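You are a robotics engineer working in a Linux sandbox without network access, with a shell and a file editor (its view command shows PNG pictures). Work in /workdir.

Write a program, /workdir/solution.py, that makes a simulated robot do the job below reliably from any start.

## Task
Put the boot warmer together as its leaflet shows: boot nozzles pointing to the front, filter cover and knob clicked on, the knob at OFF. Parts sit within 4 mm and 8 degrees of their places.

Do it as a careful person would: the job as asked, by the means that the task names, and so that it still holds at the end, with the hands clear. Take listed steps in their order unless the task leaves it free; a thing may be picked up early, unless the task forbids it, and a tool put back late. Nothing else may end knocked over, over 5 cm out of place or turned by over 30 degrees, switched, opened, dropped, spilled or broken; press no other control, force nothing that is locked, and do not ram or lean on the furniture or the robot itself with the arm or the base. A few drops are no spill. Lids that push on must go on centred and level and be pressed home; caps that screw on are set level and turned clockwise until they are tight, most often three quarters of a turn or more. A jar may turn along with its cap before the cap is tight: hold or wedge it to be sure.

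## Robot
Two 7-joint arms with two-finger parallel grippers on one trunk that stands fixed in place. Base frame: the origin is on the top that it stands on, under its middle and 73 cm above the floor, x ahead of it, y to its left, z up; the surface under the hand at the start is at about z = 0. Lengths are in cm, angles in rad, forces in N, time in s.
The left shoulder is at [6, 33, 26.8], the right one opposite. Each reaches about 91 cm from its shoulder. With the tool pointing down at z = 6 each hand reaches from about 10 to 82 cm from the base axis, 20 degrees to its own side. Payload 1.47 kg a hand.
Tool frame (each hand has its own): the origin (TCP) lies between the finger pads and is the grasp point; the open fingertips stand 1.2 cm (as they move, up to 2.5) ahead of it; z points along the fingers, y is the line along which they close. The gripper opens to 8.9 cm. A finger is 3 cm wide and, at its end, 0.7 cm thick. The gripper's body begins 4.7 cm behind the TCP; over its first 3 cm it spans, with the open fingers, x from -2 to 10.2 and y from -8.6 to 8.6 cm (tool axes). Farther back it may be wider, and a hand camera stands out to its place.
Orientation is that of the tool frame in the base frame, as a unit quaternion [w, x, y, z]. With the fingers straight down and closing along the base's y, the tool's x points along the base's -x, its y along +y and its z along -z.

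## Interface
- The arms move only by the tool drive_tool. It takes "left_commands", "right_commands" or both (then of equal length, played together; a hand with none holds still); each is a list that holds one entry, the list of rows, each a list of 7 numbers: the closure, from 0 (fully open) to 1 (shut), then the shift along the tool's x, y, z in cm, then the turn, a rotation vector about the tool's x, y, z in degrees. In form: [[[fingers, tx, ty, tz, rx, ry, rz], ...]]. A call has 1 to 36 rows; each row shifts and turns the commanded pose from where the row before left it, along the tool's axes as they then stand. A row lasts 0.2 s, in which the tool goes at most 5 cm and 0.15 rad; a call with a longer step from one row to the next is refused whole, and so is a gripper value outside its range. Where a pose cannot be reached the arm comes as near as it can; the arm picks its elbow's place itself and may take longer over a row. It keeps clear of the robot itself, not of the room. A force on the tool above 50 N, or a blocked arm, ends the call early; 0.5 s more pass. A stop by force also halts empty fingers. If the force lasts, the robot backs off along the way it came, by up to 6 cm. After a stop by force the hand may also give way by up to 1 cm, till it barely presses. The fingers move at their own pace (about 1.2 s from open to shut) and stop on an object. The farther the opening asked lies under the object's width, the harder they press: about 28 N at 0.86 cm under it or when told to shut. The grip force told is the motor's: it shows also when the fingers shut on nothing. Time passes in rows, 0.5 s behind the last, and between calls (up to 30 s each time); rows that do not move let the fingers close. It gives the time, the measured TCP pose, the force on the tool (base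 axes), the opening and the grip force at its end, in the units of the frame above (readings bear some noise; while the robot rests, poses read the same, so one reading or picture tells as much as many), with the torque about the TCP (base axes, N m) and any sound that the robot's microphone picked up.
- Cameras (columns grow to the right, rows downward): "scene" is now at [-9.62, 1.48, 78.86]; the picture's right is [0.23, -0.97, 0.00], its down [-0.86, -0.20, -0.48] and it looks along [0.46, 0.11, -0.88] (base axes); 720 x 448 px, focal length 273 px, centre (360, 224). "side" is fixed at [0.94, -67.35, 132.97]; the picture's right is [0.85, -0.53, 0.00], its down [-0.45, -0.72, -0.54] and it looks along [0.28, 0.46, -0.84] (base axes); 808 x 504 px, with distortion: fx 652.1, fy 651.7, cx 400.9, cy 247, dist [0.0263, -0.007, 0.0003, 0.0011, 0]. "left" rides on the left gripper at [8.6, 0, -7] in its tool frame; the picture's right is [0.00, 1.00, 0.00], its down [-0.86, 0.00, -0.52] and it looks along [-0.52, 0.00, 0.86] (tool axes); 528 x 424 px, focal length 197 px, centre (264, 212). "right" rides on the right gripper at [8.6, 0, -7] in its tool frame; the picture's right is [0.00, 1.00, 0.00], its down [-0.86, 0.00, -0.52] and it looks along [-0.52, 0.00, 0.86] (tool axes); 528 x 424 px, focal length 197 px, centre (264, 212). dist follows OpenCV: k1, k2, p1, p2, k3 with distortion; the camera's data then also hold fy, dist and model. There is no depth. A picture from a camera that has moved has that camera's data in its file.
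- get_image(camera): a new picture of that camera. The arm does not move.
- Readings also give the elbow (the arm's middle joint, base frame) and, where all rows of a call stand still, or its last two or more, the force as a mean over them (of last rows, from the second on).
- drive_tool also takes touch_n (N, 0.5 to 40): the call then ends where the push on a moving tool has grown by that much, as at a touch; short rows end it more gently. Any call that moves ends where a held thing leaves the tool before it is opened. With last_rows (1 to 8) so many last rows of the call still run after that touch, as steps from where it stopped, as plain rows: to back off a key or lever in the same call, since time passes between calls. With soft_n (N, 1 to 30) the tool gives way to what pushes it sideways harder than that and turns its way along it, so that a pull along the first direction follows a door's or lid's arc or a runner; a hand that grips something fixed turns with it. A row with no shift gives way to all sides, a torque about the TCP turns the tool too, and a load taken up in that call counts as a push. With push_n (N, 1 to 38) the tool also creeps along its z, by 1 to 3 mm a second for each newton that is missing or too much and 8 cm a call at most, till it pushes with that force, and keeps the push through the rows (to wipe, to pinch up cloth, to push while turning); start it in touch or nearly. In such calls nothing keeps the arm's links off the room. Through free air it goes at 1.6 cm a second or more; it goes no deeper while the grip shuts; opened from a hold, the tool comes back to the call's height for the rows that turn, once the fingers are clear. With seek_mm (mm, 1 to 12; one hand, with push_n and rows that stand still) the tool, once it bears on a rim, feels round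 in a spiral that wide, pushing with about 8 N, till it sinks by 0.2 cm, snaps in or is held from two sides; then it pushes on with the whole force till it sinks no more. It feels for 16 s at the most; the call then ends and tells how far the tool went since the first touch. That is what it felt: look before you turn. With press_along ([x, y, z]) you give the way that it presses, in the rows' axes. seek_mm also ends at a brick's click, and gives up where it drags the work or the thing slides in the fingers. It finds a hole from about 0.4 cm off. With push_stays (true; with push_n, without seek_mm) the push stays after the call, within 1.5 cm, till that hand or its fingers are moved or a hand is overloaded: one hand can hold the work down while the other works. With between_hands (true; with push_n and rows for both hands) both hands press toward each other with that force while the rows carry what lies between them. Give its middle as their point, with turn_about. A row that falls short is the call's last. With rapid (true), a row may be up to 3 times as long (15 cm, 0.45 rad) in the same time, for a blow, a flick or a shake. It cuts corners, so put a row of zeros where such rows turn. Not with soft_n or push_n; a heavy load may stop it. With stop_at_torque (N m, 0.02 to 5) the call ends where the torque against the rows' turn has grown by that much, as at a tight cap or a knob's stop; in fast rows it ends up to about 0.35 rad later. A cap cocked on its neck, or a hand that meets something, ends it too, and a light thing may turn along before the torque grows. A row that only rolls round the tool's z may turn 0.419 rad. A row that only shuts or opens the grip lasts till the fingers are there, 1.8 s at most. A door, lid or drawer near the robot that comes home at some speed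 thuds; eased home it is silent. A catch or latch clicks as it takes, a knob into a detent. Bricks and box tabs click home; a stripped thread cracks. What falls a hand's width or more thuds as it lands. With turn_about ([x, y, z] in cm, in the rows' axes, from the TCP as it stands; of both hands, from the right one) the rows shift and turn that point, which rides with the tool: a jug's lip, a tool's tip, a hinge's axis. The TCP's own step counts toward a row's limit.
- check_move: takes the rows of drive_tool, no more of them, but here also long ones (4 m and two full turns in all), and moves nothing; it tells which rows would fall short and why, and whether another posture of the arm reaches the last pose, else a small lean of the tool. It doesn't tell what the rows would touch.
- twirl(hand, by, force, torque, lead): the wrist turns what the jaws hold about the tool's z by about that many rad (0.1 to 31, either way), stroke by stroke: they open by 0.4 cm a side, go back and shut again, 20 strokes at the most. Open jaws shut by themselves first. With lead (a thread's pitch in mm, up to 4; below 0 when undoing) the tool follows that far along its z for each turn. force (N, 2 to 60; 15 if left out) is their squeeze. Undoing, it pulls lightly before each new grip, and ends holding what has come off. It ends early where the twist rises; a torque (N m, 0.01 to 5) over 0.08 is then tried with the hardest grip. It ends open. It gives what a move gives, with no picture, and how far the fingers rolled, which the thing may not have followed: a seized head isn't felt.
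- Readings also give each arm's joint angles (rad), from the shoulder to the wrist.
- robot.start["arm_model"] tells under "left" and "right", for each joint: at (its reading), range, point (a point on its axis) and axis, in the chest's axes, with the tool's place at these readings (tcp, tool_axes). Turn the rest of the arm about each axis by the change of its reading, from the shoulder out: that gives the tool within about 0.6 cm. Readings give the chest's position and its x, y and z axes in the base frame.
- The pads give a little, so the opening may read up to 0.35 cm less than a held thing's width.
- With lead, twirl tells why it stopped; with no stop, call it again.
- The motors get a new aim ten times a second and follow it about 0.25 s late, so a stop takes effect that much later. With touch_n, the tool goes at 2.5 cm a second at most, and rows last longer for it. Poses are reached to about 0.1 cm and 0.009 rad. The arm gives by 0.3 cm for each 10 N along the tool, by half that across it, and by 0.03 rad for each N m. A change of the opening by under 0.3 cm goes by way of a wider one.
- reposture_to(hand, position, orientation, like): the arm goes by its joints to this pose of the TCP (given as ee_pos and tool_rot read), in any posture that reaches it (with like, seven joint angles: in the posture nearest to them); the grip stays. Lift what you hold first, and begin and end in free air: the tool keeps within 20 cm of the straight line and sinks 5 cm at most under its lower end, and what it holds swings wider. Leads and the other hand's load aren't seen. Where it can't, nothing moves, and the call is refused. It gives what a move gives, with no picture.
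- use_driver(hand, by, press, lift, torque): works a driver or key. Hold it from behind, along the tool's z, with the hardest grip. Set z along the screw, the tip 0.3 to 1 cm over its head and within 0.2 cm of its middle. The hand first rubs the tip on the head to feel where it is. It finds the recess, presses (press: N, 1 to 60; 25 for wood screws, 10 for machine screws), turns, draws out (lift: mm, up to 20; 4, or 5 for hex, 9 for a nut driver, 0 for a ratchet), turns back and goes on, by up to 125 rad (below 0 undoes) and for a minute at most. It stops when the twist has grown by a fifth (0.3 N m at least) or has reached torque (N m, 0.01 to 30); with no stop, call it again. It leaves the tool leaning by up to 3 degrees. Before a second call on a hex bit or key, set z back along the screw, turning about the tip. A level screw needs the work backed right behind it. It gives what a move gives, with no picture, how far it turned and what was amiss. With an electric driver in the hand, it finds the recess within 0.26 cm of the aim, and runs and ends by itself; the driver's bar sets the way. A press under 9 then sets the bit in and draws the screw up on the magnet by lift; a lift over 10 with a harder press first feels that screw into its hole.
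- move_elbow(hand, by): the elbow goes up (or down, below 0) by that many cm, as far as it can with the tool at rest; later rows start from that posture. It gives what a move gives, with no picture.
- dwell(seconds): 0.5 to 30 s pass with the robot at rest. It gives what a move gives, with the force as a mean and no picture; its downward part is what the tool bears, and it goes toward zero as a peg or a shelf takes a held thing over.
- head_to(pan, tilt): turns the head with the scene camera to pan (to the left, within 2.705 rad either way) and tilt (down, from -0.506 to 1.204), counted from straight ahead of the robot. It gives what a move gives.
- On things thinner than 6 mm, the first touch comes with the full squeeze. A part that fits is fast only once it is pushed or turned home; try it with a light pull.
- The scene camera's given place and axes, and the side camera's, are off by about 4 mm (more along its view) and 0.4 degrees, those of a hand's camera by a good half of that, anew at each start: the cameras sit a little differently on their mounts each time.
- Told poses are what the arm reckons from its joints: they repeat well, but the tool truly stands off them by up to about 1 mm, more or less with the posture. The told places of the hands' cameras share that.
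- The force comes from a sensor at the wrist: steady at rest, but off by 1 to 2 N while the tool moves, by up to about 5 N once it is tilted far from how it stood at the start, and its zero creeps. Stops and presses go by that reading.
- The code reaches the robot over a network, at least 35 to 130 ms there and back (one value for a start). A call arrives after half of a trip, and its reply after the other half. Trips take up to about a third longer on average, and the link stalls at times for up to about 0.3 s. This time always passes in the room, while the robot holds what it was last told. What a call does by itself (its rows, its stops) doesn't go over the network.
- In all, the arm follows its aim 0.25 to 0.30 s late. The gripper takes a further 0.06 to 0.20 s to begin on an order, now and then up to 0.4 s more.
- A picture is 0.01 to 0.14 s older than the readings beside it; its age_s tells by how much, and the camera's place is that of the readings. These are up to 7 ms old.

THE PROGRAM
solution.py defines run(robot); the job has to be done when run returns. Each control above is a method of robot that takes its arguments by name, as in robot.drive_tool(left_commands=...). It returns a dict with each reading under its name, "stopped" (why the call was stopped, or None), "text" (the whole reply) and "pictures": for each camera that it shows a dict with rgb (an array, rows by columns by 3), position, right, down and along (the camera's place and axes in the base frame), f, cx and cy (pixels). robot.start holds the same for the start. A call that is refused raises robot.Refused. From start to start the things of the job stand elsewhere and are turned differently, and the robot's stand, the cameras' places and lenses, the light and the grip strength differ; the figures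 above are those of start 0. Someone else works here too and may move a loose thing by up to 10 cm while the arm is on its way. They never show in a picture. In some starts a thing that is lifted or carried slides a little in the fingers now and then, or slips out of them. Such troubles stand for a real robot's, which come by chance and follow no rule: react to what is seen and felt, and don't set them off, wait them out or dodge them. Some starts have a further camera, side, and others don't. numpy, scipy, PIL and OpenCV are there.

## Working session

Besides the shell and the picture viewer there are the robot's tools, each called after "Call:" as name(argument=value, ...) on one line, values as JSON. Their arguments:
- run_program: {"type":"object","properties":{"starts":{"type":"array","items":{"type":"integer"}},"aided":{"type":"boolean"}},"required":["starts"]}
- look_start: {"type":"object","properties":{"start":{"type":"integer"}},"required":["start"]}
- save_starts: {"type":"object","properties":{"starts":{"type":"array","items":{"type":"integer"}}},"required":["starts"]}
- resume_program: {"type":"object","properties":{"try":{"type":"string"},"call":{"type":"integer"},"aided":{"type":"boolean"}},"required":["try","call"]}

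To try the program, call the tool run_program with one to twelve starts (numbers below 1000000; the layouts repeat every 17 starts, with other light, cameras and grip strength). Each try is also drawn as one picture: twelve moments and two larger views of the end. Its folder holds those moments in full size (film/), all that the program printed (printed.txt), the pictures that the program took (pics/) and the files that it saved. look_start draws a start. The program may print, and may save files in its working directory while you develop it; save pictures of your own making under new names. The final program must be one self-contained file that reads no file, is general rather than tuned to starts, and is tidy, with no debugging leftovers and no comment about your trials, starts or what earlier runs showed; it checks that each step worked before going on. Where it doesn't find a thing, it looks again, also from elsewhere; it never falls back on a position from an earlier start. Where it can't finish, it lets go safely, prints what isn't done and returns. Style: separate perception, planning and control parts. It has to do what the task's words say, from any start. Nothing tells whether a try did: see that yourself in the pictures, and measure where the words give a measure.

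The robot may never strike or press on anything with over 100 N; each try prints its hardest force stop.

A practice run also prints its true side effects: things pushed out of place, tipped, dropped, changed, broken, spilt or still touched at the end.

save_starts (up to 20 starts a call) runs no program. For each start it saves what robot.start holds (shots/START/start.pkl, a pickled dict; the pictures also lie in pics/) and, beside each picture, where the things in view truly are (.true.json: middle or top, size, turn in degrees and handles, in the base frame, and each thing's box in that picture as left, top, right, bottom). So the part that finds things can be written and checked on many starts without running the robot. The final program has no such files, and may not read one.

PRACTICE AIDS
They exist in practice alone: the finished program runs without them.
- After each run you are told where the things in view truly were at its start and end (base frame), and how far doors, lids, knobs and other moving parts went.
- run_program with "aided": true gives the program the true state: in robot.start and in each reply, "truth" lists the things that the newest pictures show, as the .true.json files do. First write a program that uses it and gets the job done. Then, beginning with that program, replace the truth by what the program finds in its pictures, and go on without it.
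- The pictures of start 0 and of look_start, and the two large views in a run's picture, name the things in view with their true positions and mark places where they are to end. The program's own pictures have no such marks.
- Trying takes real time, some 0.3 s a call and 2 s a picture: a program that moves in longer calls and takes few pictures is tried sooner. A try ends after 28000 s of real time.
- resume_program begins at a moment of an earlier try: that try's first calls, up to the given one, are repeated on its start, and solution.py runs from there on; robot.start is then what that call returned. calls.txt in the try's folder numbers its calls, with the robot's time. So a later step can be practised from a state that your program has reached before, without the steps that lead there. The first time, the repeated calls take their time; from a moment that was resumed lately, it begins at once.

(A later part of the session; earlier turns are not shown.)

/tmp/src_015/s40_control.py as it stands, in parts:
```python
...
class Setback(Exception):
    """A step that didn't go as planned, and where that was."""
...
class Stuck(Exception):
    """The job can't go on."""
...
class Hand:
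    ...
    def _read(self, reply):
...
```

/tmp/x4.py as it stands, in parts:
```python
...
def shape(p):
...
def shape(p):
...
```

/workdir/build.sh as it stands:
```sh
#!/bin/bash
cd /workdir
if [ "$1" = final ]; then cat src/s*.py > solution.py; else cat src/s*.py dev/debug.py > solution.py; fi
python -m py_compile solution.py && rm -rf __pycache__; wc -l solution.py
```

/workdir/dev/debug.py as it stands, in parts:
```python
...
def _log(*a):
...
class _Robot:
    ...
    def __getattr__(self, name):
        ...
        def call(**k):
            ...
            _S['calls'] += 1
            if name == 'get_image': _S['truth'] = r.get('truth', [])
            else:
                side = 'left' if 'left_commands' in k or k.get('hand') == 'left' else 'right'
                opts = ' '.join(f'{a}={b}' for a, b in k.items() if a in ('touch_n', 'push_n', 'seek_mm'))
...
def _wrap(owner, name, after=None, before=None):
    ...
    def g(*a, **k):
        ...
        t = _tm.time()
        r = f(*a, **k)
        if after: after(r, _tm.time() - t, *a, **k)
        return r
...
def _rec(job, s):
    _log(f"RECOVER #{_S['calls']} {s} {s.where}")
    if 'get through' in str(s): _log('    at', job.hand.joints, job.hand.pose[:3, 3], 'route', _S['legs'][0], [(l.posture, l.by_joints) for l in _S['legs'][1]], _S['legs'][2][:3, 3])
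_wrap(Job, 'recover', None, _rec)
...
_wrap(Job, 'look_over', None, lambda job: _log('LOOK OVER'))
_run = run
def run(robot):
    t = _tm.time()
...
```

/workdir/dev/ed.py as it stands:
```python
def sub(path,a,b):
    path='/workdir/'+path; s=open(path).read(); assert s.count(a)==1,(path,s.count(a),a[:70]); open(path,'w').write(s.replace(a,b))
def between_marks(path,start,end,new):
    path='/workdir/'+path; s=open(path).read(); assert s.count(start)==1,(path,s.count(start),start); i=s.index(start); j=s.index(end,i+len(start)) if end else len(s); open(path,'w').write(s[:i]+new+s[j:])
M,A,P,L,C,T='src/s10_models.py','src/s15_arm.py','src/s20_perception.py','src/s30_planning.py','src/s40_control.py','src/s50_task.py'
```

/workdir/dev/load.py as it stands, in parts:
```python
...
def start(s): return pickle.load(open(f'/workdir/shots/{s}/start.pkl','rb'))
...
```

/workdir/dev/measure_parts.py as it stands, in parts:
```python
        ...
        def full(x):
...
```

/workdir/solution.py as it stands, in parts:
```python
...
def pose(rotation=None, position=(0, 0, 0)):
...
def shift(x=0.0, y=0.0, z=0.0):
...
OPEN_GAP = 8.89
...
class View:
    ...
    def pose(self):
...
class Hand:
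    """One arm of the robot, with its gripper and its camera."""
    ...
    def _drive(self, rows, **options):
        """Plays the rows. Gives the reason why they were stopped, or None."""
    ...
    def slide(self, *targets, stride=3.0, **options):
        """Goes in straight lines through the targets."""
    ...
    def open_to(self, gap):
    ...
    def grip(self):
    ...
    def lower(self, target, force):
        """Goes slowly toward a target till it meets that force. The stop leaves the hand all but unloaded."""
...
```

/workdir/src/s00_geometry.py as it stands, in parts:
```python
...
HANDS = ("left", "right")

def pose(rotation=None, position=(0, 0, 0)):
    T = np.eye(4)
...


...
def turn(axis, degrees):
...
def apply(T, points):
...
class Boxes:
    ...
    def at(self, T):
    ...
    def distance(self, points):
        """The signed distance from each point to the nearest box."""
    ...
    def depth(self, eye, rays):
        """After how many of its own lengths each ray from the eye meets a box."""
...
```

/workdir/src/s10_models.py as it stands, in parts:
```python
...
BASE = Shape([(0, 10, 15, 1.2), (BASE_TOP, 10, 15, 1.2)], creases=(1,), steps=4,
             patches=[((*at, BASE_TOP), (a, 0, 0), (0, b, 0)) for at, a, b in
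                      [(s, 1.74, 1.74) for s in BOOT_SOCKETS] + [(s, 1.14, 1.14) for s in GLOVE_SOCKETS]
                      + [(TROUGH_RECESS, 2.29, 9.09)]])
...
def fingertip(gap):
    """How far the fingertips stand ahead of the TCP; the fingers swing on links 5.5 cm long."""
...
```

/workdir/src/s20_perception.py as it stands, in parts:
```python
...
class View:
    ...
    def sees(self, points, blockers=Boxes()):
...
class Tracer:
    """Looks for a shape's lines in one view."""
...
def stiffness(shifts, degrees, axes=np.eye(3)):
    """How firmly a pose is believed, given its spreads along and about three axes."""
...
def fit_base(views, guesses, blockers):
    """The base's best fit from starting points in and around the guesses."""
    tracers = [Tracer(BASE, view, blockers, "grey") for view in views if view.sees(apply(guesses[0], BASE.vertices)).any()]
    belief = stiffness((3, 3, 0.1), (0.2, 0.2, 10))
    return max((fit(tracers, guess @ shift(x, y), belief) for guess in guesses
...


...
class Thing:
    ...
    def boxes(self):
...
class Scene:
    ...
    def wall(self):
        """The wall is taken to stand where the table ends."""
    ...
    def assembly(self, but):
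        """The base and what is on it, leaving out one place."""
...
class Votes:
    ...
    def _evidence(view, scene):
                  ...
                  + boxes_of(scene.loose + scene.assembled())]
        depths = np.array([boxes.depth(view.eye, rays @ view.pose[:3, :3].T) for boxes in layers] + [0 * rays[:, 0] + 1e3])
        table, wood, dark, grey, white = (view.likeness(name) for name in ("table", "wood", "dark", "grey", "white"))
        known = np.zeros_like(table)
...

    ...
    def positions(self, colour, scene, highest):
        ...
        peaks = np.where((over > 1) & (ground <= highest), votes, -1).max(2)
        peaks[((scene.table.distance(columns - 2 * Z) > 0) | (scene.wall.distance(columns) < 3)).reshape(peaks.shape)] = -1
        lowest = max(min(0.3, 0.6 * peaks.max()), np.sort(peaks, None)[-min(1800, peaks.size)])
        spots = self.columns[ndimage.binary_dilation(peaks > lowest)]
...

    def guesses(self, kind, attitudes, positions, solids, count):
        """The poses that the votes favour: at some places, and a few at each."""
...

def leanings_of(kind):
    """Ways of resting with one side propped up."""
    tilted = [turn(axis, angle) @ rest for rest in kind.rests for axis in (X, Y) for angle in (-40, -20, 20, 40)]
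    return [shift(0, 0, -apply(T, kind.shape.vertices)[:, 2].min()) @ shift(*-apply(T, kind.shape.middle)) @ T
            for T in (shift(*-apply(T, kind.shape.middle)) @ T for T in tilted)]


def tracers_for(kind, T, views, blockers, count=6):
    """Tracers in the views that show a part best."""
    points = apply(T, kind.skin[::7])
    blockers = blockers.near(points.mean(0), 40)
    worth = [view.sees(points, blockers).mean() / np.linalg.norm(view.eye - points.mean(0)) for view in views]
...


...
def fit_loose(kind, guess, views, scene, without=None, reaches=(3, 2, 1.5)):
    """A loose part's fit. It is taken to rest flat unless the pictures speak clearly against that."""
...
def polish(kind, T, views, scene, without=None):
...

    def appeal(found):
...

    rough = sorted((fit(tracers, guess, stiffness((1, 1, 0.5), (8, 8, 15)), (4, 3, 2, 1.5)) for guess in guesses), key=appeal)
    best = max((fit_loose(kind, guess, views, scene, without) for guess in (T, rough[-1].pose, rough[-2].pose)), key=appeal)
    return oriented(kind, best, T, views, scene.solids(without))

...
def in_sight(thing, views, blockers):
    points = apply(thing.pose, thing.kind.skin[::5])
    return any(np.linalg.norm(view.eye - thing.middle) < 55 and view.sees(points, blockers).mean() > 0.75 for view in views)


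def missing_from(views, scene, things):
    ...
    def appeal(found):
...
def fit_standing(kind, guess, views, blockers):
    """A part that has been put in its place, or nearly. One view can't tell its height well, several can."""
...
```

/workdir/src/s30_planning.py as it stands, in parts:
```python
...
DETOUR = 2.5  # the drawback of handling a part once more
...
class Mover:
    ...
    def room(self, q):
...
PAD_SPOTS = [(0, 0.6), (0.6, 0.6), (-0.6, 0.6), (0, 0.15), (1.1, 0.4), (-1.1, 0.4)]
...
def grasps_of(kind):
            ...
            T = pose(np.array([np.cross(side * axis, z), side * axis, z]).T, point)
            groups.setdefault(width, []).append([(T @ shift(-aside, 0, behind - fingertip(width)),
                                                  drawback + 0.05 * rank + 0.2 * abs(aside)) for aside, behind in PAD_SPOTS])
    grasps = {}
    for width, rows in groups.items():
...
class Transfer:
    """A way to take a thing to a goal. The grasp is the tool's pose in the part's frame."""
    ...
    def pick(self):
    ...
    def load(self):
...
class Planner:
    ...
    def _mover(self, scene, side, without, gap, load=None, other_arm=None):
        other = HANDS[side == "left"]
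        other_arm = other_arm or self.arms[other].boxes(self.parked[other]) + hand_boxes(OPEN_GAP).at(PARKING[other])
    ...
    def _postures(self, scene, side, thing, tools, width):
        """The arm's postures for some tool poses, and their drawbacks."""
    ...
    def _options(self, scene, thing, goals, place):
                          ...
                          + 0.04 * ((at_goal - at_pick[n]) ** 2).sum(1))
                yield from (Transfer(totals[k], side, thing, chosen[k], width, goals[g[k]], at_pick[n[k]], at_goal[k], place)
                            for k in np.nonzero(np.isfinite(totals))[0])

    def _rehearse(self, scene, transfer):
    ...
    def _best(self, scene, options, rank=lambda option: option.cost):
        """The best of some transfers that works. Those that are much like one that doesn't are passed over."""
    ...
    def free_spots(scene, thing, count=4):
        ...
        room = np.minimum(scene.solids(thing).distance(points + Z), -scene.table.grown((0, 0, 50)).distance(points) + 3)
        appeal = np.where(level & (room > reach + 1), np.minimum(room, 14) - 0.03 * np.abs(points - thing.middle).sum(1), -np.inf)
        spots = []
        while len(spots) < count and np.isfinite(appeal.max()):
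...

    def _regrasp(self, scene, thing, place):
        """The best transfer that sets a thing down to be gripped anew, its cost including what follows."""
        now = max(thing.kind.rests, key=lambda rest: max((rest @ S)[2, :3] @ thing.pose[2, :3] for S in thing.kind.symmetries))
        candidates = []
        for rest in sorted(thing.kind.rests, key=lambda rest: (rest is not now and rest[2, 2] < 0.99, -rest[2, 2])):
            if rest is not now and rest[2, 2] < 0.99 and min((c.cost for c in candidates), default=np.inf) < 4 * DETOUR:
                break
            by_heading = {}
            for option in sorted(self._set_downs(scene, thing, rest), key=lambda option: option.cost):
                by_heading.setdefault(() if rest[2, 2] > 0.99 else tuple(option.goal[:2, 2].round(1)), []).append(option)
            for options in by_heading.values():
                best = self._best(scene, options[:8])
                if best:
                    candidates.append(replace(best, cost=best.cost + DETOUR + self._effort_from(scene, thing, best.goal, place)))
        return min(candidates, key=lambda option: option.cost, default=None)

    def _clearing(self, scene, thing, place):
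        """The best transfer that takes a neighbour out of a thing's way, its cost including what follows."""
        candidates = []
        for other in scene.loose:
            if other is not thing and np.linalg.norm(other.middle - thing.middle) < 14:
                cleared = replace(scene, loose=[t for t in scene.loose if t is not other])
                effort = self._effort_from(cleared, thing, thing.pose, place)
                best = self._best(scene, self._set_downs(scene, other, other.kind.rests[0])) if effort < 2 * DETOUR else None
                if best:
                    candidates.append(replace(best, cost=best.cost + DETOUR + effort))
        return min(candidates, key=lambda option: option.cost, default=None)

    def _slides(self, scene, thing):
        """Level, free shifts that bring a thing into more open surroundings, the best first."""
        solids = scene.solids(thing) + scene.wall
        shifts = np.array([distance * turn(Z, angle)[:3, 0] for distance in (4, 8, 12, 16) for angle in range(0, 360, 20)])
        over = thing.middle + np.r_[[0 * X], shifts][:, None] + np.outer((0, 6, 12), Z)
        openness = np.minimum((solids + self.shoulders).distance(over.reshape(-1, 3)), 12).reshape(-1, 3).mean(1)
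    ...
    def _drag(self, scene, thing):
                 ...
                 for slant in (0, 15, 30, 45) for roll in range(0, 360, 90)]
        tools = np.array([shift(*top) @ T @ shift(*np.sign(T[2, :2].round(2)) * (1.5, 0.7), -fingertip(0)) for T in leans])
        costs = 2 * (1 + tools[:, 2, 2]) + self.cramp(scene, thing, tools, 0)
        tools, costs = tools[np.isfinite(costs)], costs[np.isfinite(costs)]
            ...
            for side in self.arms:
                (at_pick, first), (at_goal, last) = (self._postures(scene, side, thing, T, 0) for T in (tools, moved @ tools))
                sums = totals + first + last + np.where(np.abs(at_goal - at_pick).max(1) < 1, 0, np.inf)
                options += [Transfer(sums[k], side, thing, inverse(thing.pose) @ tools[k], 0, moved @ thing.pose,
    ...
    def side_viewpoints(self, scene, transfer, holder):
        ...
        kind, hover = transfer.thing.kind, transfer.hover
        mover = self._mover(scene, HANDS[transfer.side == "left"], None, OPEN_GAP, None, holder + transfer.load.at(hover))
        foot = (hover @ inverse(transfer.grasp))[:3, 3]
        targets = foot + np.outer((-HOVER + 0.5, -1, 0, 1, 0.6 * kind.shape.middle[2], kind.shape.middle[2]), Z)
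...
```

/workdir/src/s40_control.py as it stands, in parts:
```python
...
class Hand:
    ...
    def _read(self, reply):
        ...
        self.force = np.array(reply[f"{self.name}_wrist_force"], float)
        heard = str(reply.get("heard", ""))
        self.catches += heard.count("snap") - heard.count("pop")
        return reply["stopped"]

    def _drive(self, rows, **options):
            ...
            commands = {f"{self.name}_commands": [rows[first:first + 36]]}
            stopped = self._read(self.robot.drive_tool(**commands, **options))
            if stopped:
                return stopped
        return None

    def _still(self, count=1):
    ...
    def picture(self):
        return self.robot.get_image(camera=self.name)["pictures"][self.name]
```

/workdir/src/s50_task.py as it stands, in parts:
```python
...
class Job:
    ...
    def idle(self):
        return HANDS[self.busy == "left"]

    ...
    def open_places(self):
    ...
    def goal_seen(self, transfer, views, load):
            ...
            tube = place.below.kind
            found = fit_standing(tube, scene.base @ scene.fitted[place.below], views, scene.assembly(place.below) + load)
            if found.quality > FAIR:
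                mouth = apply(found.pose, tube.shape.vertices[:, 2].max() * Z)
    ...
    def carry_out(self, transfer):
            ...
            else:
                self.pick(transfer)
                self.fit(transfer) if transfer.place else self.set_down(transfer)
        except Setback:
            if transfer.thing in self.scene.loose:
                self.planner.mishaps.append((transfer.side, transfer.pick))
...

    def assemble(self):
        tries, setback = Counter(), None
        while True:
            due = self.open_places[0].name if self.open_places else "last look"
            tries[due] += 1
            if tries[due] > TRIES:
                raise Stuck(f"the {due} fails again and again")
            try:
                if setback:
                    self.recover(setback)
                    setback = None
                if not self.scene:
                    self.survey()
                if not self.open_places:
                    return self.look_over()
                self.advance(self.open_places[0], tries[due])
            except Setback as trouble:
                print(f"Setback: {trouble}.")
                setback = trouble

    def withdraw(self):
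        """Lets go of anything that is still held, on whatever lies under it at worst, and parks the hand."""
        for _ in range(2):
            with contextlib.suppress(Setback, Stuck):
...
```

Call:
resume_program(try="015_start40", call=87)

```text
start 40: the program ran to its end; ended at 649 s after 391 calls; force stops 0; side effects: none; picture: runs/016_start40/film.png
truly, at the start (base frame, cm): boot tube middle [46.3, 31.5, 6.6], turned -126.0 degrees; boot tube middle [49.1, -28.7, 6.6], turned 13.0 degrees; boot tube middle [11.0, 20.7, 2.1], turned -168.0 degrees; boot tube middle [49.5, -36.0, 6.6], turned -149.0 degrees; boot nozzle middle [38.0, 41.0, 4.7], turned -90.0 degrees; glove tube middle [21.5, 33.0, 6.0], turned -116.0 degrees; glove paddle middle [26.0, 52.3, 1.3], turned -3.0 degrees; boot nozzle middle [38.0, -37.0, 4.7], turned -90.0 degrees; glove tube middle [57.4, -33.7, 4.8], turned 119.0 degrees; glove paddle middle [26.3, -19.5, 6.0], turned -124.0 degrees; air filter middle [27.4, 36.5, 3.7], turned -90.0 degrees; drip trough middle [17.1, -18.6, 1.2], turned 90.0 degrees; filter cover middle [27.4, 25.0, 2.3], turned -90.0 degrees; timer knob middle [26.7, -39.2, 2.2], turned -65.0 degrees; boot warmer base middle [34.4, 2.0, 5.3], turned -90.0 degrees; boot warmer board middle [37.9, 2.0, 1.4], turned -90.0 degrees
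truly, at the end (base frame, cm): boot tube middle [46.3, 31.5, 6.6], turned -126.0 degrees; boot tube middle [49.1, -28.7, 6.6], turned 13.0 degrees; boot tube middle [11.0, 20.7, 2.1], turned -168.0 degrees; boot tube middle [49.5, -36.0, 6.6], turned -149.0 degrees; boot nozzle middle [38.0, 41.0, 4.7], turned -90.0 degrees; glove tube middle [21.5, 33.0, 6.0], turned -116.0 degrees; glove paddle middle [26.0, 52.3, 1.3], turned -3.0 degrees; boot nozzle middle [38.0, -37.0, 4.7], turned -90.0 degrees; glove tube middle [57.4, -33.7, 4.8], turned 119.0 degrees; glove paddle middle [26.3, -19.5, 6.0], turned -124.0 degrees; air filter middle [33.8, 6.2, 7.3], turned -90.0 degrees; drip trough middle [17.1, -18.6, 1.2], turned 90.0 degrees; filter cover middle [33.8, 6.2, 9.4], turned -90.0 degrees; timer knob middle [26.7, -39.2, 2.2], turned -65.0 degrees; boot warmer base middle [34.4, 2.0, 5.3], turned -90.0 degrees; boot warmer board middle [37.9, 2.0, 1.4], turned -90.0 degrees
first -1
0 1/0 0/0 0/0 0/0 0/0 0/0 1/0 0/0 0/0 0/0 0/0 0/0 0/0 0/0 0/0
1 1/0 1/-1 1/0 0/0 0/0 0/0 0/0 1/-1 0/0 0/0 0/0 0/0 0/0 1/0 0/0
2 1/0 0/0 1/0 0/0 0/0 0/0 0/0 0/0 0/0 0/0 0/0 0/0 1/0 1/0 0/0
```

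```bash
cd /workdir && cat src/s00*.py src/s10*.py src/s15*.py src/s20*.py src/s30*.py src/s40*.py > solution.py; cat >> solution.py <<'EOF'

def run(robot):
    h = Hand(robot, "right"); h.closure = 1.0; home = h.pose.copy(); rng = np.random.default_rng(0); line = []
    read = h._read
    def spy(r):
        s = read(r); line.append(f"{h.pose[2,3]-home[2,3]:.2f}|{h.force[2]:.1f}" + (f" <{r['heard']}>" if r.get('heard') else '')); return s
    h._read = spy
    def release(v):
        if v == 1: h.open_to(2.6)
        if v == 2:
            gaps = np.linspace(2.1, 3.3, 7)
            h._drive([[1 - g / OPEN_GAP, 0, 0, 0.004 * (-1) ** k, 0, 0, 0] for k, g in enumerate(gaps)])
        h.open_to(4.4)
    release(0); print('first', line)
    for k in range(12):
        v = k % 3; line.clear()
        h.slide(shift(0, 0, 0.0) @ home); line.append('G'); h.grip()
        line.append('UP'); h.slide(shift(z=0.9 if k < 6 else 1.4) @ home, stride=0.5)
        off = shift(*rng.normal(0, 0.07, 2))
        h.slide(off @ shift(z=0.9) @ home)
        line.append('DOWN'); h.lower(off @ shift(z=-0.6) @ home, 5); h.lower(off @ shift(z=-0.9) @ home, 10)
        line.append(f'R{v}'); release(v)
        print(' '.join(line))
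EOF
```

```text
(no output)
```

Call:
resume_program(try="015_start40", call=87)

```text
start 40: the program ran to its end; ended at 292 s after 105 calls; force stops 0; side effects: none; picture: runs/017_start40/film.png
truly, at the start (base frame, cm): boot tube middle [46.3, 31.5, 6.6], turned -126.0 degrees; boot tube middle [49.1, -28.7, 6.6], turned 13.0 degrees; boot tube middle [11.0, 20.7, 2.1], turned -168.0 degrees; boot tube middle [49.5, -36.0, 6.6], turned -149.0 degrees; boot nozzle middle [38.0, 41.0, 4.7], turned -90.0 degrees; glove tube middle [21.5, 33.0, 6.0], turned -116.0 degrees; glove paddle middle [26.0, 52.3, 1.3], turned -3.0 degrees; boot nozzle middle [38.0, -37.0, 4.7], turned -90.0 degrees; glove tube middle [57.4, -33.7, 4.8], turned 119.0 degrees; glove paddle middle [26.3, -19.5, 6.0], turned -124.0 degrees; air filter middle [27.4, 36.5, 3.7], turned -90.0 degrees; drip trough middle [17.1, -18.6, 1.2], turned 90.0 degrees; filter cover middle [27.4, 25.0, 2.3], turned -90.0 degrees; timer knob middle [26.7, -39.2, 2.2], turned -65.0 degrees; boot warmer base middle [34.4, 2.0, 5.3], turned -90.0 degrees; boot warmer board middle [37.9, 2.0, 1.4], turned -90.0 degrees
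truly, at the end (base frame, cm): boot tube middle [46.3, 31.5, 6.6], turned -126.0 degrees; boot tube middle [49.1, -28.7, 6.6], turned 13.0 degrees; boot tube middle [11.0, 20.7, 2.1], turned -168.0 degrees; boot tube middle [49.5, -36.0, 6.6], turned -149.0 degrees; boot nozzle middle [38.0, 41.0, 4.7], turned -90.0 degrees; glove tube middle [21.5, 33.0, 6.0], turned -116.0 degrees; glove paddle middle [26.0, 52.3, 1.3], turned -3.0 degrees; boot nozzle middle [38.0, -37.0, 4.7], turned -90.0 degrees; glove tube middle [57.4, -33.7, 4.8], turned 119.0 degrees; glove paddle middle [26.3, -19.5, 6.0], turned -124.0 degrees; drip trough middle [17.1, -18.6, 1.2], turned 90.0 degrees; filter cover middle [33.8, 6.2, 9.3], turned -90.0 degrees; timer knob middle [26.7, -39.2, 2.2], turned -65.0 degrees; boot warmer base middle [34.3, 2.0, 5.3], turned -90.0 degrees; boot warmer board middle [37.9, 2.0, 1.4], turned -90.0 degrees; boot warmer leaflet middle [65.1, 12.0, 13.3], turned -89.0 degrees
first ['0.00|0.4 <pop>']
-0.01|0.4 G -0.01|0.4 -0.01|0.4 UP 0.91|-0.2 0.88|-0.3 DOWN 0.00|-1.9 <snap> 0.00|0.4 R0 0.00|0.1
0.00|0.1 G 0.01|0.8 0.01|0.9 UP 0.84|-0.2 <pop> 0.95|0.1 DOWN 0.01|0.1 <snap> 0.01|0.4 R1 0.00|1.5 -0.02|0.2
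-0.02|0.1 G -0.02|0.7 -0.02|0.4 UP 0.95|0.2 <pop> 0.92|0.2 DOWN 0.38|0.7 0.25|-0.3 R2 0.29|0.2 0.28|0.3
0.08|0.0 G 0.05|0.3 0.05|0.3 UP 0.87|0.3 0.88|0.0 DOWN 0.33|0.8 0.33|1.2 R0 0.31|-0.1
-0.02|0.6 G -0.02|0.8 -0.02|0.9 UP 0.94|-0.4 0.92|-0.3 DOWN -0.35|-2.0 <snap> -0.35|0.8 R1 -0.36|-0.9 -0.35|0.1
0.00|0.2 G -0.01|0.7 -0.01|0.6 UP 0.95|-0.1 <pop> 0.89|0.1 DOWN -0.03|-1.9 <snap> -0.03|0.6 R2 -0.05|0.1 -0.06|0.1
0.05|0.0 G 0.05|0.6 0.05|0.5 UP 1.42|0.0 <pop> 0.88|0.0 DOWN 0.45|0.9 0.45|1.3 R0 0.44|0.3
-0.04|0.1 G -0.06|0.4 -0.06|0.3 UP 1.42|-0.5 0.90|0.0 DOWN 0.16|-0.2 -0.17|-0.8 <snap> R1 -0.17|-0.4 -0.16|-0.1
-0.06|-0.3 G -0.05|-0.1 -0.05|-0.1 UP 1.44|-0.4 <pop> 0.87|-0.2 DOWN -0.05|0.2 <snap> -0.05|0.1 R2 -0.10|0.2 -0.10|0.1
-0.01|-0.1 G 0.03|0.1 0.03|0.2 UP 1.41|-0.2 <pop> 0.94|-0.8 DOWN 0.43|1.4 0.42|1.8 R0 0.41|0.0
0.00|0.1 G 0.00|0.6 0.00|0.6 UP 1.42|-0.2 0.86|-0.4 DOWN 0.23|0.9 0.20|-0.1 R1 0.18|0.1 0.18|0.1
0.07|0.0 G 0.06|0.6 0.06|0.8 UP 1.43|0.0 0.88|-0.2 DOWN -0.03|-1.8 <snap> -0.03|0.1 R2 -0.04|0.4 -0.04|0.5
```

```bash
cd /workdir && ./build.sh final && awk 'length>120 {print FILENAME": "FNR": "length}' src/*.py; python -m pyflakes solution.py 2>&1 | head; sed -n 196,260p src/s00_geometry.py
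```

```text
2492 solution.py
src/s20_perception.py: 319: 123
src/s20_perception.py: 481: 123
src/s20_perception.py: 510: 123
src/s20_perception.py: 600: 126
src/s20_perception.py: 601: 124
src/s20_perception.py: 673: 124
src/s30_planning.py: 172: 125
src/s30_planning.py: 303: 125
src/s30_planning.py: 351: 130
src/s30_planning.py: 375: 127
src/s30_planning.py: 382: 121
src/s30_planning.py: 386: 129
src/s30_planning.py: 396: 125
src/s30_planning.py: 404: 123
src/s30_planning.py: 425: 123
src/s30_planning.py: 433: 126
src/s30_planning.py: 490: 122
src/s50_task.py: 294: 121
python3.13: No module named pyflakes
        return np.concatenate([self.gaps(chunk, others, limit).min(1, initial=limit) for chunk in chunks])


class Shape:
    """A skin over a stack of rounded rectangles, with dark patches on it.

    A ring is (z, half length in x, half length in y, corner radius, offset in x). The rings listed in
    creases show as lines from inside the outline too. A patch is (middle, half side u, half side v),
    and faces along u x v.
    """

    def __init__(self, rings, creases=(), patches=(), steps=3):
        loops = [self._ring(steps, *ring) for ring in rings]
        n = len(loops[0])
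        self.vertices = np.concatenate(loops + [[loops[0].mean(0), loops[-1].mean(0)]])
        last, faces = n * (len(loops) - 1), []
        for i in range(n):
            j = (i + 1) % n
            faces += [(last + n, j, i), (last + n + 1, last + i, last + j)]
            for k in range(0, last, n):
                faces += [(k + i, k + j, k + n + j), (k + i, k + n + j, k + n + i)]
        self.faces = np.array(faces)
        a, b, c = self.vertices[self.faces].transpose(1, 0, 2)
        self.normals = unit(np.cross(b - a, c - a))
        sides = {}
        for f, face in enumerate(faces):
            for i, j in zip(face, face[1:] + face[:1]):
                sides.setdefault((min(i, j), max(i, j)), [0, 0])[i > j] = f
        edges, pairs = np.array(list(sides)), np.array(list(sides.values()))
        ends, normals = self.vertices[edges], self.normals[pairs]
        bend = np.einsum("ij,ij->i", np.cross(normals[:, 0], normals[:, 1]), unit(ends[:, 1] - ends[:, 0]))
        is_crease = (edges[:, 0] // n == edges[:, 1] // n) & np.isin(edges[:, 0] // n, creases)
        shown = (bend > 1e-3) | is_crease
        self.edges, self.edge_normals, self.is_crease = ends[shown], normals[shown], is_crease[shown]
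        outlines = [np.array(m) + np.array([[-1, -1], [1, -1], [1, 1], [-1, 1]]) @ np.array([u, v], float)
                    for m, u, v in patches]
        self.marks = np.array([(o[i], o[(i + 1) % 4]) for o in outlines for i in range(4)]).reshape(-1, 2, 3)
        self.mark_normals = np.array([unit(np.cross(u, v)) for _, u, v in patches for _ in range(4)]).reshape(-1, 3)
        self.middle = (self.vertices.min(0) + self.vertices.max(0)) / 2

    def hides(self, eye, points):
        """Which of its own points the shape hides from the eye."""
        corners = self.vertices[self.faces] - eye
        front = np.einsum("ij,ij->i", self.normals, corners[:, 0]) < 0
        corners, normals, rays = corners[front], self.normals[front], points - eye
        covered = rays @ normals.T - np.einsum("ij,ij->i", normals, corners[:, 0]) < -0.03
        for k in range(3):
            covered &= rays @ np.cross(corners[:, k], corners[:, k - 1]).T > 0
        return covered.any(1)

    @staticmethod
    def _ring(steps, z, a, b, r, offset=0.0):
        angles = np.radians(np.linspace(0, 90, steps))
        points = []
        for k, (sx, sy) in enumerate(((1, 1), (-1, 1), (-1, -1), (1, -1))):
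            for t in angles + k * np.pi / 2:
                points.append((offset + sx * (a - r + 1e-3) + r * np.cos(t), sy * (b - r + 1e-3) + r * np.sin(t), z))
        return np.array(points)
```

```bash
cd /workdir && cat > /tmp/e.py <<'EOF'
exec(open('/workdir/dev/ed.py').read())
sub(P,'''    tracers = [Tracer(BASE, view, blockers, "grey") for view in views if view.sees(apply(guesses[0], BASE.vertices)).any()]
''','''    corners = apply(guesses[0], BASE.vertices)
    tracers = [Tracer(BASE, view, blockers, "grey") for view in views if view.sees(corners).any()]
''')
sub(P,'''        depths = np.array([boxes.depth(view.eye, rays @ view.pose[:3, :3].T) for boxes in layers] + [0 * rays[:, 0] + 1e3])
''','''        rays = rays @ view.pose[:3, :3].T
        depths = np.array([boxes.depth(view.eye, rays) for boxes in layers] + [np.full(len(rays), 1e3)])
''')
sub(P,'''        peaks[((scene.table.distance(columns - 2 * Z) > 0) | (scene.wall.distance(columns) < 3)).reshape(peaks.shape)] = -1
''','''        off_table = (scene.table.distance(columns - 2 * Z) > 0) | (scene.wall.distance(columns) < 3)
        peaks[off_table.reshape(peaks.shape)] = -1
''')
sub(P,'''    rough = sorted((fit(tracers, guess, stiffness((1, 1, 0.5), (8, 8, 15)), (4, 3, 2, 1.5)) for guess in guesses), key=appeal)
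    best = max((fit_loose(kind, guess, views, scene, without) for guess in (T, rough[-1].pose, rough[-2].pose)), key=appeal)
''','''    belief = stiffness((1, 1, 0.5), (8, 8, 15))
    *_, second, first = sorted((fit(tracers, guess, belief, (4, 3, 2, 1.5)) for guess in guesses), key=appeal)
    best = max((fit_loose(kind, guess, views, scene, without) for guess in (T, first.pose, second.pose)), key=appeal)
''')
sub(P,'''    return any(np.linalg.norm(view.eye - thing.middle) < 55 and view.sees(points, blockers).mean() > 0.75 for view in views)
''','''    return any(np.linalg.norm(view.eye - thing.middle) < 55 and view.sees(points, blockers).mean() > 0.75
               for view in views)
''')
between_marks(P,'def leanings_of(kind):','def tracers_for(','''def leanings_of(kind):
    """Ways of resting with one side propped up, the middle over the origin."""
    leanings = []
    for rest, axis, angle in itertools.product(kind.rests, (X, Y), (-40, -20, 20, 40)):
        T = turn(axis, angle) @ rest
        x, y, _ = apply(T, kind.shape.middle)
        leanings.append(shift(-x, -y, -apply(T, kind.shape.vertices)[:, 2].min()) @ T)
    return leanings


''')
sub(L,'''            groups.setdefault(width, []).append([(T @ shift(-aside, 0, behind - fingertip(width)),
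                                                  drawback + 0.05 * rank + 0.2 * abs(aside)) for aside, behind in PAD_SPOTS])
''','''            row = [(T @ shift(-aside, 0, behind - fingertip(width)), drawback + 0.05 * rank + 0.2 * abs(aside))
                   for aside, behind in PAD_SPOTS]
            groups.setdefault(width, []).append(row)
''')
sub(L,'''                yield from (Transfer(totals[k], side, thing, chosen[k], width, goals[g[k]], at_pick[n[k]], at_goal[k], place)
                            for k in np.nonzero(np.isfinite(totals))[0])
''','''                for k in np.nonzero(np.isfinite(totals))[0]:
                    yield Transfer(totals[k], side, thing, chosen[k], width, goals[g[k]], at_pick[n[k]], at_goal[k],
                                   place)
''')
sub(L,'''        appeal = np.where(level & (room > reach + 1), np.minimum(room, 14) - 0.03 * np.abs(points - thing.middle).sum(1), -np.inf)
''','''        appeal = np.minimum(room, 14) - 0.03 * np.abs(points - thing.middle).sum(1)
        appeal[~level | (room <= reach + 1)] = -np.inf
''')
between_marks(L,'    def _regrasp(self, scene, thing, place):','    def _slides(','''    def _regrasp(self, scene, thing, place):
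        """The best transfer that sets a thing down to be gripped anew, its cost including what follows.

        The thing is stood up or left on the same side. Only if that is of little help is it laid on another.
        """
        kind, candidates = thing.kind, []
        now = max(kind.rests, key=lambda rest: max((rest @ S)[2, :3] @ thing.pose[2, :3] for S in kind.symmetries))
        for rest in sorted(kind.rests, key=lambda rest: (rest is not now and rest[2, 2] < 0.99, -rest[2, 2])):
            upright = rest[2, 2] > 0.99
            if not upright and rest is not now and any(other.cost < 4 * DETOUR for other in candidates):
                break
            by_heading = {}
            for option in sorted(self._set_downs(scene, thing, rest), key=lambda option: option.cost):
                by_heading.setdefault(() if upright else tuple(option.goal[:2, 2].round(1)), []).append(option)
            for best in filter(None, (self._best(scene, options[:8]) for options in by_heading.values())):
                effort = self._effort_from(scene, thing, best.goal, place)
                candidates.append(replace(best, cost=best.cost + DETOUR + effort))
        return min(candidates, key=lambda option: option.cost, default=None)

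    def _clearing(self, scene, thing, place):
        """The best transfer that takes a neighbour out of a thing's way, its cost including what follows."""
        candidates = []
        for other in scene.loose:
            if other is not thing and np.linalg.norm(other.middle - thing.middle) < 14:
                cleared = replace(scene, loose=[t for t in scene.loose if t is not other])
                effort = self._effort_from(cleared, thing, thing.pose, place)
                best = effort < 2 * DETOUR and self._best(scene, self._set_downs(scene, other, other.kind.rests[0]))
                if best:
                    candidates.append(replace(best, cost=best.cost + DETOUR + effort))
        return min(candidates, key=lambda option: option.cost, default=None)

''')
sub(L,'''        shifts = np.array([distance * turn(Z, angle)[:3, 0] for distance in (4, 8, 12, 16) for angle in range(0, 360, 20)])
''','''        shifts = np.array([apply(turn(Z, angle), way * X) for way in (4, 8, 12, 16) for angle in range(0, 360, 20)])
''')
sub(L,'''        tools = np.array([shift(*top) @ T @ shift(*np.sign(T[2, :2].round(2)) * (1.5, 0.7), -fingertip(0)) for T in leans])
''','''        lowest_corners = [shift(*np.sign(T[2, :2].round(2)) * (1.5, 0.7), -fingertip(0)) for T in leans]
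        tools = shift(*top) @ np.array(leans) @ np.array(lowest_corners)
''')
sub(L,'''                (at_pick, first), (at_goal, last) = (self._postures(scene, side, thing, T, 0) for T in (tools, moved @ tools))
''','''                at_pick, first = self._postures(scene, side, thing, tools, 0)
                at_goal, last = self._postures(scene, side, thing, moved @ tools, 0)
''')
sub(L,'''        mover = self._mover(scene, HANDS[transfer.side == "left"], None, OPEN_GAP, None, holder + transfer.load.at(hover))
''','''        mover = self._mover(scene, other_side(transfer.side), None, OPEN_GAP, None, holder + transfer.load.at(hover))
''')
sub(L,'other = HANDS[side == "left"]','other = other_side(side)')
sub(T,'return HANDS[self.busy == "left"]','return other_side(self.busy)')
sub('src/s00_geometry.py','''def pose(rotation=None''','''def other_side(side):
    return "right" if side == "left" else "left"


def pose(rotation=None''')
sub(T,'''            found = fit_standing(tube, scene.base @ scene.fitted[place.below], views, scene.assembly(place.below) + load)
''','''            blockers = scene.assembly(place.below) + load
            found = fit_standing(tube, scene.base @ scene.fitted[place.below], views, blockers)
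''')
sub(T,'''            else:
                self.pick(transfer)
                self.fit(transfer) if transfer.place else self.set_down(transfer)
''','''            elif transfer.place:
                self.pick(transfer)
                self.fit(transfer)
            else:
                self.pick(transfer)
                self.set_down(transfer)
''')
# control: refusals and sounds
sub(C,'''        heard = str(reply.get("heard", ""))
        self.catches += heard.count("snap") - heard.count("pop")
        return reply["stopped"]
''','''        self._listen(reply)
        return reply["stopped"]

    def _listen(self, reply):
        heard = str(reply.get("heard", ""))
        self.catches += heard.count("snap") - heard.count("pop")
''')
sub(C,'''            stopped = self._read(self.robot.drive_tool(**commands, **options))
''','''            try:
                stopped = self._read(self.robot.drive_tool(**commands, **options))
            except self.robot.Refused as refusal:
                raise Setback(f"the {self.name} hand refused a move: {refusal}") from None
''')
sub(C,'''        return self.robot.get_image(camera=self.name)["pictures"][self.name]''','''        reply = self.robot.get_image(camera=self.name)
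        self._listen(reply)
        return reply["pictures"][self.name]''')
EOF
python /tmp/e.py; ./build.sh final; awk 'length>120 {print FILENAME": "FNR": "length}' src/*.py; grep -n "heard" runs/015_start40/log.txt | head -3; python - <<'EOF'
import pickle
d=pickle.load(open('/workdir/shots/0/start.pkl','rb')); print(d.keys())
EOF
```

```text
2524 solution.py
dict_keys(['stopped', 'text', 'time', 'left_ee_pos', 'left_tool_rot', 'left_wrist_force', 'left_wrist_torque', 'left_finger_gap', 'left_gripper_force', 'left_joint angles', 'left_elbow', 'right_ee_pos', 'right_tool_rot', 'right_wrist_force', 'right_wrist_torque', 'right_finger_gap', 'right_gripper_force', 'right_joint angles', 'right_elbow', 'chest position', 'chest axes', 'head pan, tilt', 'pictures', 'arm_model'])
```

```bash
cd /workdir && cat > /tmp/e.py <<'EOF'
exec(open('/workdir/dev/ed.py').read())
between_marks(T,'    def assemble(self):','    def withdraw(self):','''    def assemble(self):
        tries, setback = Counter(), None
        while True:
            due = self.open_places[0].name if self.open_places else "last look"
            tries[due] += 1
            if tries[due] > TRIES:
                raise Stuck(f"the {due} fails again and again")
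            try:
                if setback:
                    print(f"Setback: {setback}.")
                    self.recover(setback)
                    setback = None
                if not self.scene:
                    self.survey()
                if not self.open_places:
                    return self.look_over()
                self.advance(self.open_places[0], tries[due])
            except Setback as trouble:
                setback = trouble
            except (ValueError, IndexError) as error:
                setback = Setback(f"the pictures gave nothing to work with ({error})")

''')
sub('dev/debug.py',"""            if name == 'get_image': _S['truth'] = r.get('truth', [])""","""            if name == 'get_image':
                _S['truth'] = r.get('truth', [])
                if r.get('heard'): _log('    PICTURE HEARD', r['heard'])""")
sub('dev/debug.py',"""    _log(f"RECOVER #{_S['calls']} {s} {s.where}")""","""    _log(f"RECOVER #{_S['calls']} {s} {s.where}")
    if s.__context__ is not None or 'nothing to work' in str(s): _log(_S.get('tb'))""")
sub('dev/debug.py',"""        r = f(*a, **k)
        if after""","""        try: r = f(*a, **k)
        except (ValueError, IndexError): _S['tb'] = _tb.format_exc(); raise
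        if after""")
sub('dev/debug.py',"_run = run\n","""for _n in ('advance', 'survey'): _wrap(Job, _n)
def _anyroute(r, dt, m, start, haven, goal):
    if r is None or dt > 4: _log(f"    ROUTE {r and len(r)} {dt:.0f}s from {start} to {goal} room {m.room(np.array([start, goal]))}")
_wrap(Mover, 'any_route', _anyroute)
_run = run
""")
EOF
python /tmp/e.py; ./build.sh
(OMP_NUM_THREADS=1 python dev/t_plan.py 0 1 2 3 4 5 6 7 > /tmp/p1.txt 2>&1 &  OMP_NUM_THREADS=1 python dev/t_plan.py 8 9 10 11 12 13 14 15 16 > /tmp/p2.txt 2>&1; wait); cat /tmp/p1.txt /tmp/p2.txt | cut -c1-150
```

```text
2619 solution.py
== 0 76
  air filter: l air filter [27. 37.  4.] cost 5.2 w 6.6 slant 15/15 pt [-1.   0.   4.9] 15s
  filter cover: DETOUR l glove paddle [33. 21.  6.] cost 4.8 w 1.8 slant 0/0 pt [0.  0.  6.6] -> [62. 46.  0.] axis [0. 0. 1.] 14s
  drip trough: r drip trough [ 23. -27.   2.] cost 4.0 w 4.4 slant 15/15 pt [ 0.  -1.   2.3] 1s
  left lower boot tube: r boot tube [ 47. -18.   7.] cost 0.5 w 4.2 slant 0/0 pt [0.  0.  8.4] 8s
  right upper boot tube: l boot tube [35. 55.  2.] cost 3.1 w 4.2 slant 45/45 pt [0.  0.  8.4] 2s
  right glove paddle: DETOUR r glove paddle [ 65. -37.   1.] cost 11.9 w 5.2 slant 24/24 pt [0.4 0.  6.2] -> [ 55. -65.   2.] axis [-0.7 -0.7 -0.1] 10
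  right glove paddle: r glove paddle [ 52. -68.   1.] cost 6.7 w 5.2 slant 36/60 pt [0.7 0.  4.7] 8s
== 1 25
  drip trough: r drip trough [ 22. -39.   2.] cost 4.1 w 4.4 slant 30/30 pt [0.  0.9 2.6] 1s
  right upper boot tube: r boot tube [ 36. -61.   2.] cost 4.3 w 4.2 slant 30/60 pt [0. 0. 6.] 1s
== 2 55
  air filter: DETOUR l air filter [27. 37.  4.] cost 6.4 w 1.4 slant 15/15 pt [0.  0.  4.6] -> [56. 50.  0.] axis [0. 0. 1.] 11s
  drip trough: r drip trough [ 27. -25.   2.] cost 5.3 w 4.4 slant 0/0 pt [0.  6.5 1.8] 12s
  right glove paddle: DETOUR l glove paddle [17. 26.  5.] cost 6.1 w 1.8 slant 30/30 pt [0.  0.  7.6] -> [16. 50.  0.] axis [0. 0. 1.] 4s
== 3 74
  right upper boot tube: DETOUR l boot tube [63. 48.  2.] cost 6.7 w 4.2 slant 0/0 pt [0.  0.  3.8] -> [64. 56.  2.] axis [-0.7  0.7  0. ] 17s
  right upper boot tube: l boot tube [60. 60.  2.] cost 3.1 w 4.2 slant 45/45 pt [0.  0.  8.4] 1s
  right glove tube: DRAG l glove tube [15. 25.  1.] cost 1.6 w 0 slant 30/30 pt [2.4 0.3 5. ] -> [18. 13.  2.] axis [-1.   0.1 -0. ] 3s
  right glove tube: l glove tube [13. 14.  1.] cost 4.9 w 3.0 slant 45/45 pt [0.9 0.  7.5] 2s
  right glove paddle: DETOUR r glove paddle [ 61. -23.   1.] cost 10.4 w 5.2 slant 9/9 pt [0.  0.  6.4] -> [ 54. -53.   2.] axis [-0.  -1.  -0.1] 19s
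  right glove paddle: r glove paddle [ 54. -58.   1.] cost 6.1 w 5.2 slant 36/60 pt [0.7 0.  4.7] 10s
== 4 44
  air filter: l air filter [27. 37.  4.] cost 5.2 w 6.6 slant 15/15 pt [0.1 0.  4.8] 9s
  filter cover: r filter cover [27. 21.  2.] cost 3.3 w 8.2 slant 0/0 pt [0.  0.  1.2] 0s
  drip trough: r drip trough [ 18. -23.   2.] cost 5.9 w 4.4 slant 28/30 pt [0.  0.9 2.6] 8s
== 5 29

== 6 54
  air filter: l air filter [27. 37.  4.] cost 5.3 w 6.6 slant 15/15 pt [-1.   0.   4.9] 12s
  drip trough: r drip trough [ 17. -19.   1.] cost 3.1 w 4.4 slant 15/15 pt [0.  0.1 2.3] 1s
  right upper boot tube: DRAG l boot tube [11. 21.  2.] cost 0.6 w 0 slant 45/45 pt [3.6 0.6 5.6] -> [17. 18.  2.] axis [-1.  -0.2 -0. ] 2s
  right upper boot tube: l boot tube [12. 17.  2.] cost 3.9 w 4.2 slant 45/45 pt [0.3 0.  8.7] 2s
  right glove paddle: DETOUR l glove paddle [26. 52.  1.] cost 8.7 w 5.2 slant 36/60 pt [0.7 0.  4.7] -> [60. 48.  0.] axis [0. 0. 1.] 9s
== 7 33
  air filter: l air filter [27. 37.  4.] cost 5.2 w 6.6 slant 15/15 pt [-1.   0.   4.9] 6s
  drip trough: r drip trough [ 22. -25.   2.] cost 4.7 w 4.4 slant 30/30 pt [0.  0.9 2.6] 1s
== 8 67
  air filter: l air filter [27. 33.  4.] cost 5.4 w 6.6 slant 15/15 pt [-1.   0.   4.9] 17s
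  right glove paddle: DETOUR r glove paddle [ 59. -35.   1.] cost 11.6 w 5.2 slant 9/9 pt [0.  0.  6.4] -> [ 61. -60.   2.] axis [-0.7 -0.7 -0.1] 11s
  right glove paddle: r glove paddle [ 58. -63.   1.] cost 7.2 w 5.2 slant 51/45 pt [0.9 0.  6.6] 10s
== 9 40
  right upper boot tube: DRAG r boot tube [ 12. -24.   2.] cost 1.6 w 0 slant 45/45 pt [ 3.  -0.1  5.4] -> [ 21. -18.   2.] axis [-1.   0.1 -0. ] 2s
  right upper boot tube: r boot tube [ 16. -17.   2.] cost 5.4 w 4.2 slant 45/45 pt [0.  0.  9.3] 14s
== 10 36
  drip trough: r drip trough [ 27. -35.   2.] cost 5.9 w 4.4 slant 15/15 pt [ 0.  -5.5  2.3] 7s
== 11 79
  air filter: l air filter [27. 37.  4.] cost 5.3 w 6.6 slant 15/15 pt [-1.   0.   4.9] 31s
  filter cover: r filter cover [27. 25.  2.] cost 3.2 w 3.0 slant 0/0 pt [0.  3.  1.2] 0s
  knob: r timer knob [ 30. -40.   2.] cost 4.4 w 3.1 slant 0/0 pt [-0.3 -1.1  1.3] 0s
  drip trough: r drip trough [ 19. -41.   2.] cost 7.0 w 4.4 slant 34/30 pt [0.  3.1 2.6] 5s
  right glove paddle: DETOUR l glove paddle [30. 55.  1.] cost 8.7 w 5.2 slant 36/60 pt [0.7 0.  4.7] -> [60. 48.  0.] axis [0. 0. 1.] 15s
== 12 44
  drip trough: r drip trough [ 18. -51.   2.] cost 4.1 w 4.4 slant 25/30 pt [0.  0.9 2.6] 2s
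  right upper boot tube: DETOUR l boot tube [11. -6.  2.] cost 7.5 w 4.2 slant 15/15 pt [0. 0. 6.] -> [66. 22.  2.] axis [-0.7 -0.7  0. ] 14s
  right upper boot tube: r boot tube [62. 18.  2.] cost 3.7 w 4.2 slant 30/60 pt [0.  0.  8.4] 1s
  right glove paddle: r glove paddle [ 17. -28.   5.] cost 3.3 w 1.8 slant 45/45 pt [0.  0.4 7. ] 2s
== 13 29
  drip trough: r drip trough [ 19. -19.   2.] cost 3.4 w 4.4 slant 10/15 pt [ 0.  -0.1  2.3] 1s
== 14 41
  air filter: l air filter [27. 37.  4.] cost 5.3 w 6.6 slant 15/15 pt [-1.   0.   4.9] 11s
  drip trough: r drip trough [ 27. -25.   2.] cost 3.3 w 4.4 slant 15/15 pt [ 0.  -1.   2.3] 1s
== 15 70
  drip trough: r drip trough [ 27. -35.   2.] cost 4.3 w 4.4 slant 15/15 pt [ 0.  -1.   2.3] 1s
  right glove tube: DRAG r glove tube [ 16. -27.   1.] cost 2.2 w 0 slant 30/30 pt [ 2.4 -0.3  4.7] -> [ 13. -20.   1.] axis [-0.6  0.8 -0. ] 2s
  right glove tube: r glove tube [ 10. -17.   1.] cost 6.6 w 3.0 slant 15/75 pt [0.  0.  8.1] 11s
  right glove paddle: DRAG l glove paddle [64. 16.  1.] cost 0.3 w 0 slant 15/15 pt [1.8 1.3 4.4] -> [57. 27.  2.] axis [ 1.   0.2 -0.1] 1s
  right glove paddle: DETOUR l glove paddle [61. 28.  1.] cost 14.2 w 5.2 slant 9/9 pt [0.  0.  6.4] -> [60. 35.  2.] axis [ 0.   1.  -0.1] 18s
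  right glove paddle: DETOUR l glove paddle [60. 40.  1.] cost 8.9 w 5.2 slant 36/60 pt [0.7 0.  4.7] -> [60. 38.  0.] axis [0. 0. 1.] 14s
== 16 45
  air filter: r air filter [27. 32.  4.] cost 3.6 w 1.4 slant 0/0 pt [ 0.  -0.9  4.6] 2s
  drip trough: r drip trough [ 18. -37.   1.] cost 6.6 w 4.4 slant 30/30 pt [ 0.  -3.1  2.6] 4s
  right glove paddle: DETOUR l glove paddle [24. 39.  6.] cost 5.3 w 1.8 slant 30/30 pt [0.  0.  6.6] -> [24. 47.  0.] axis [0. 0. 1.] 7s
```

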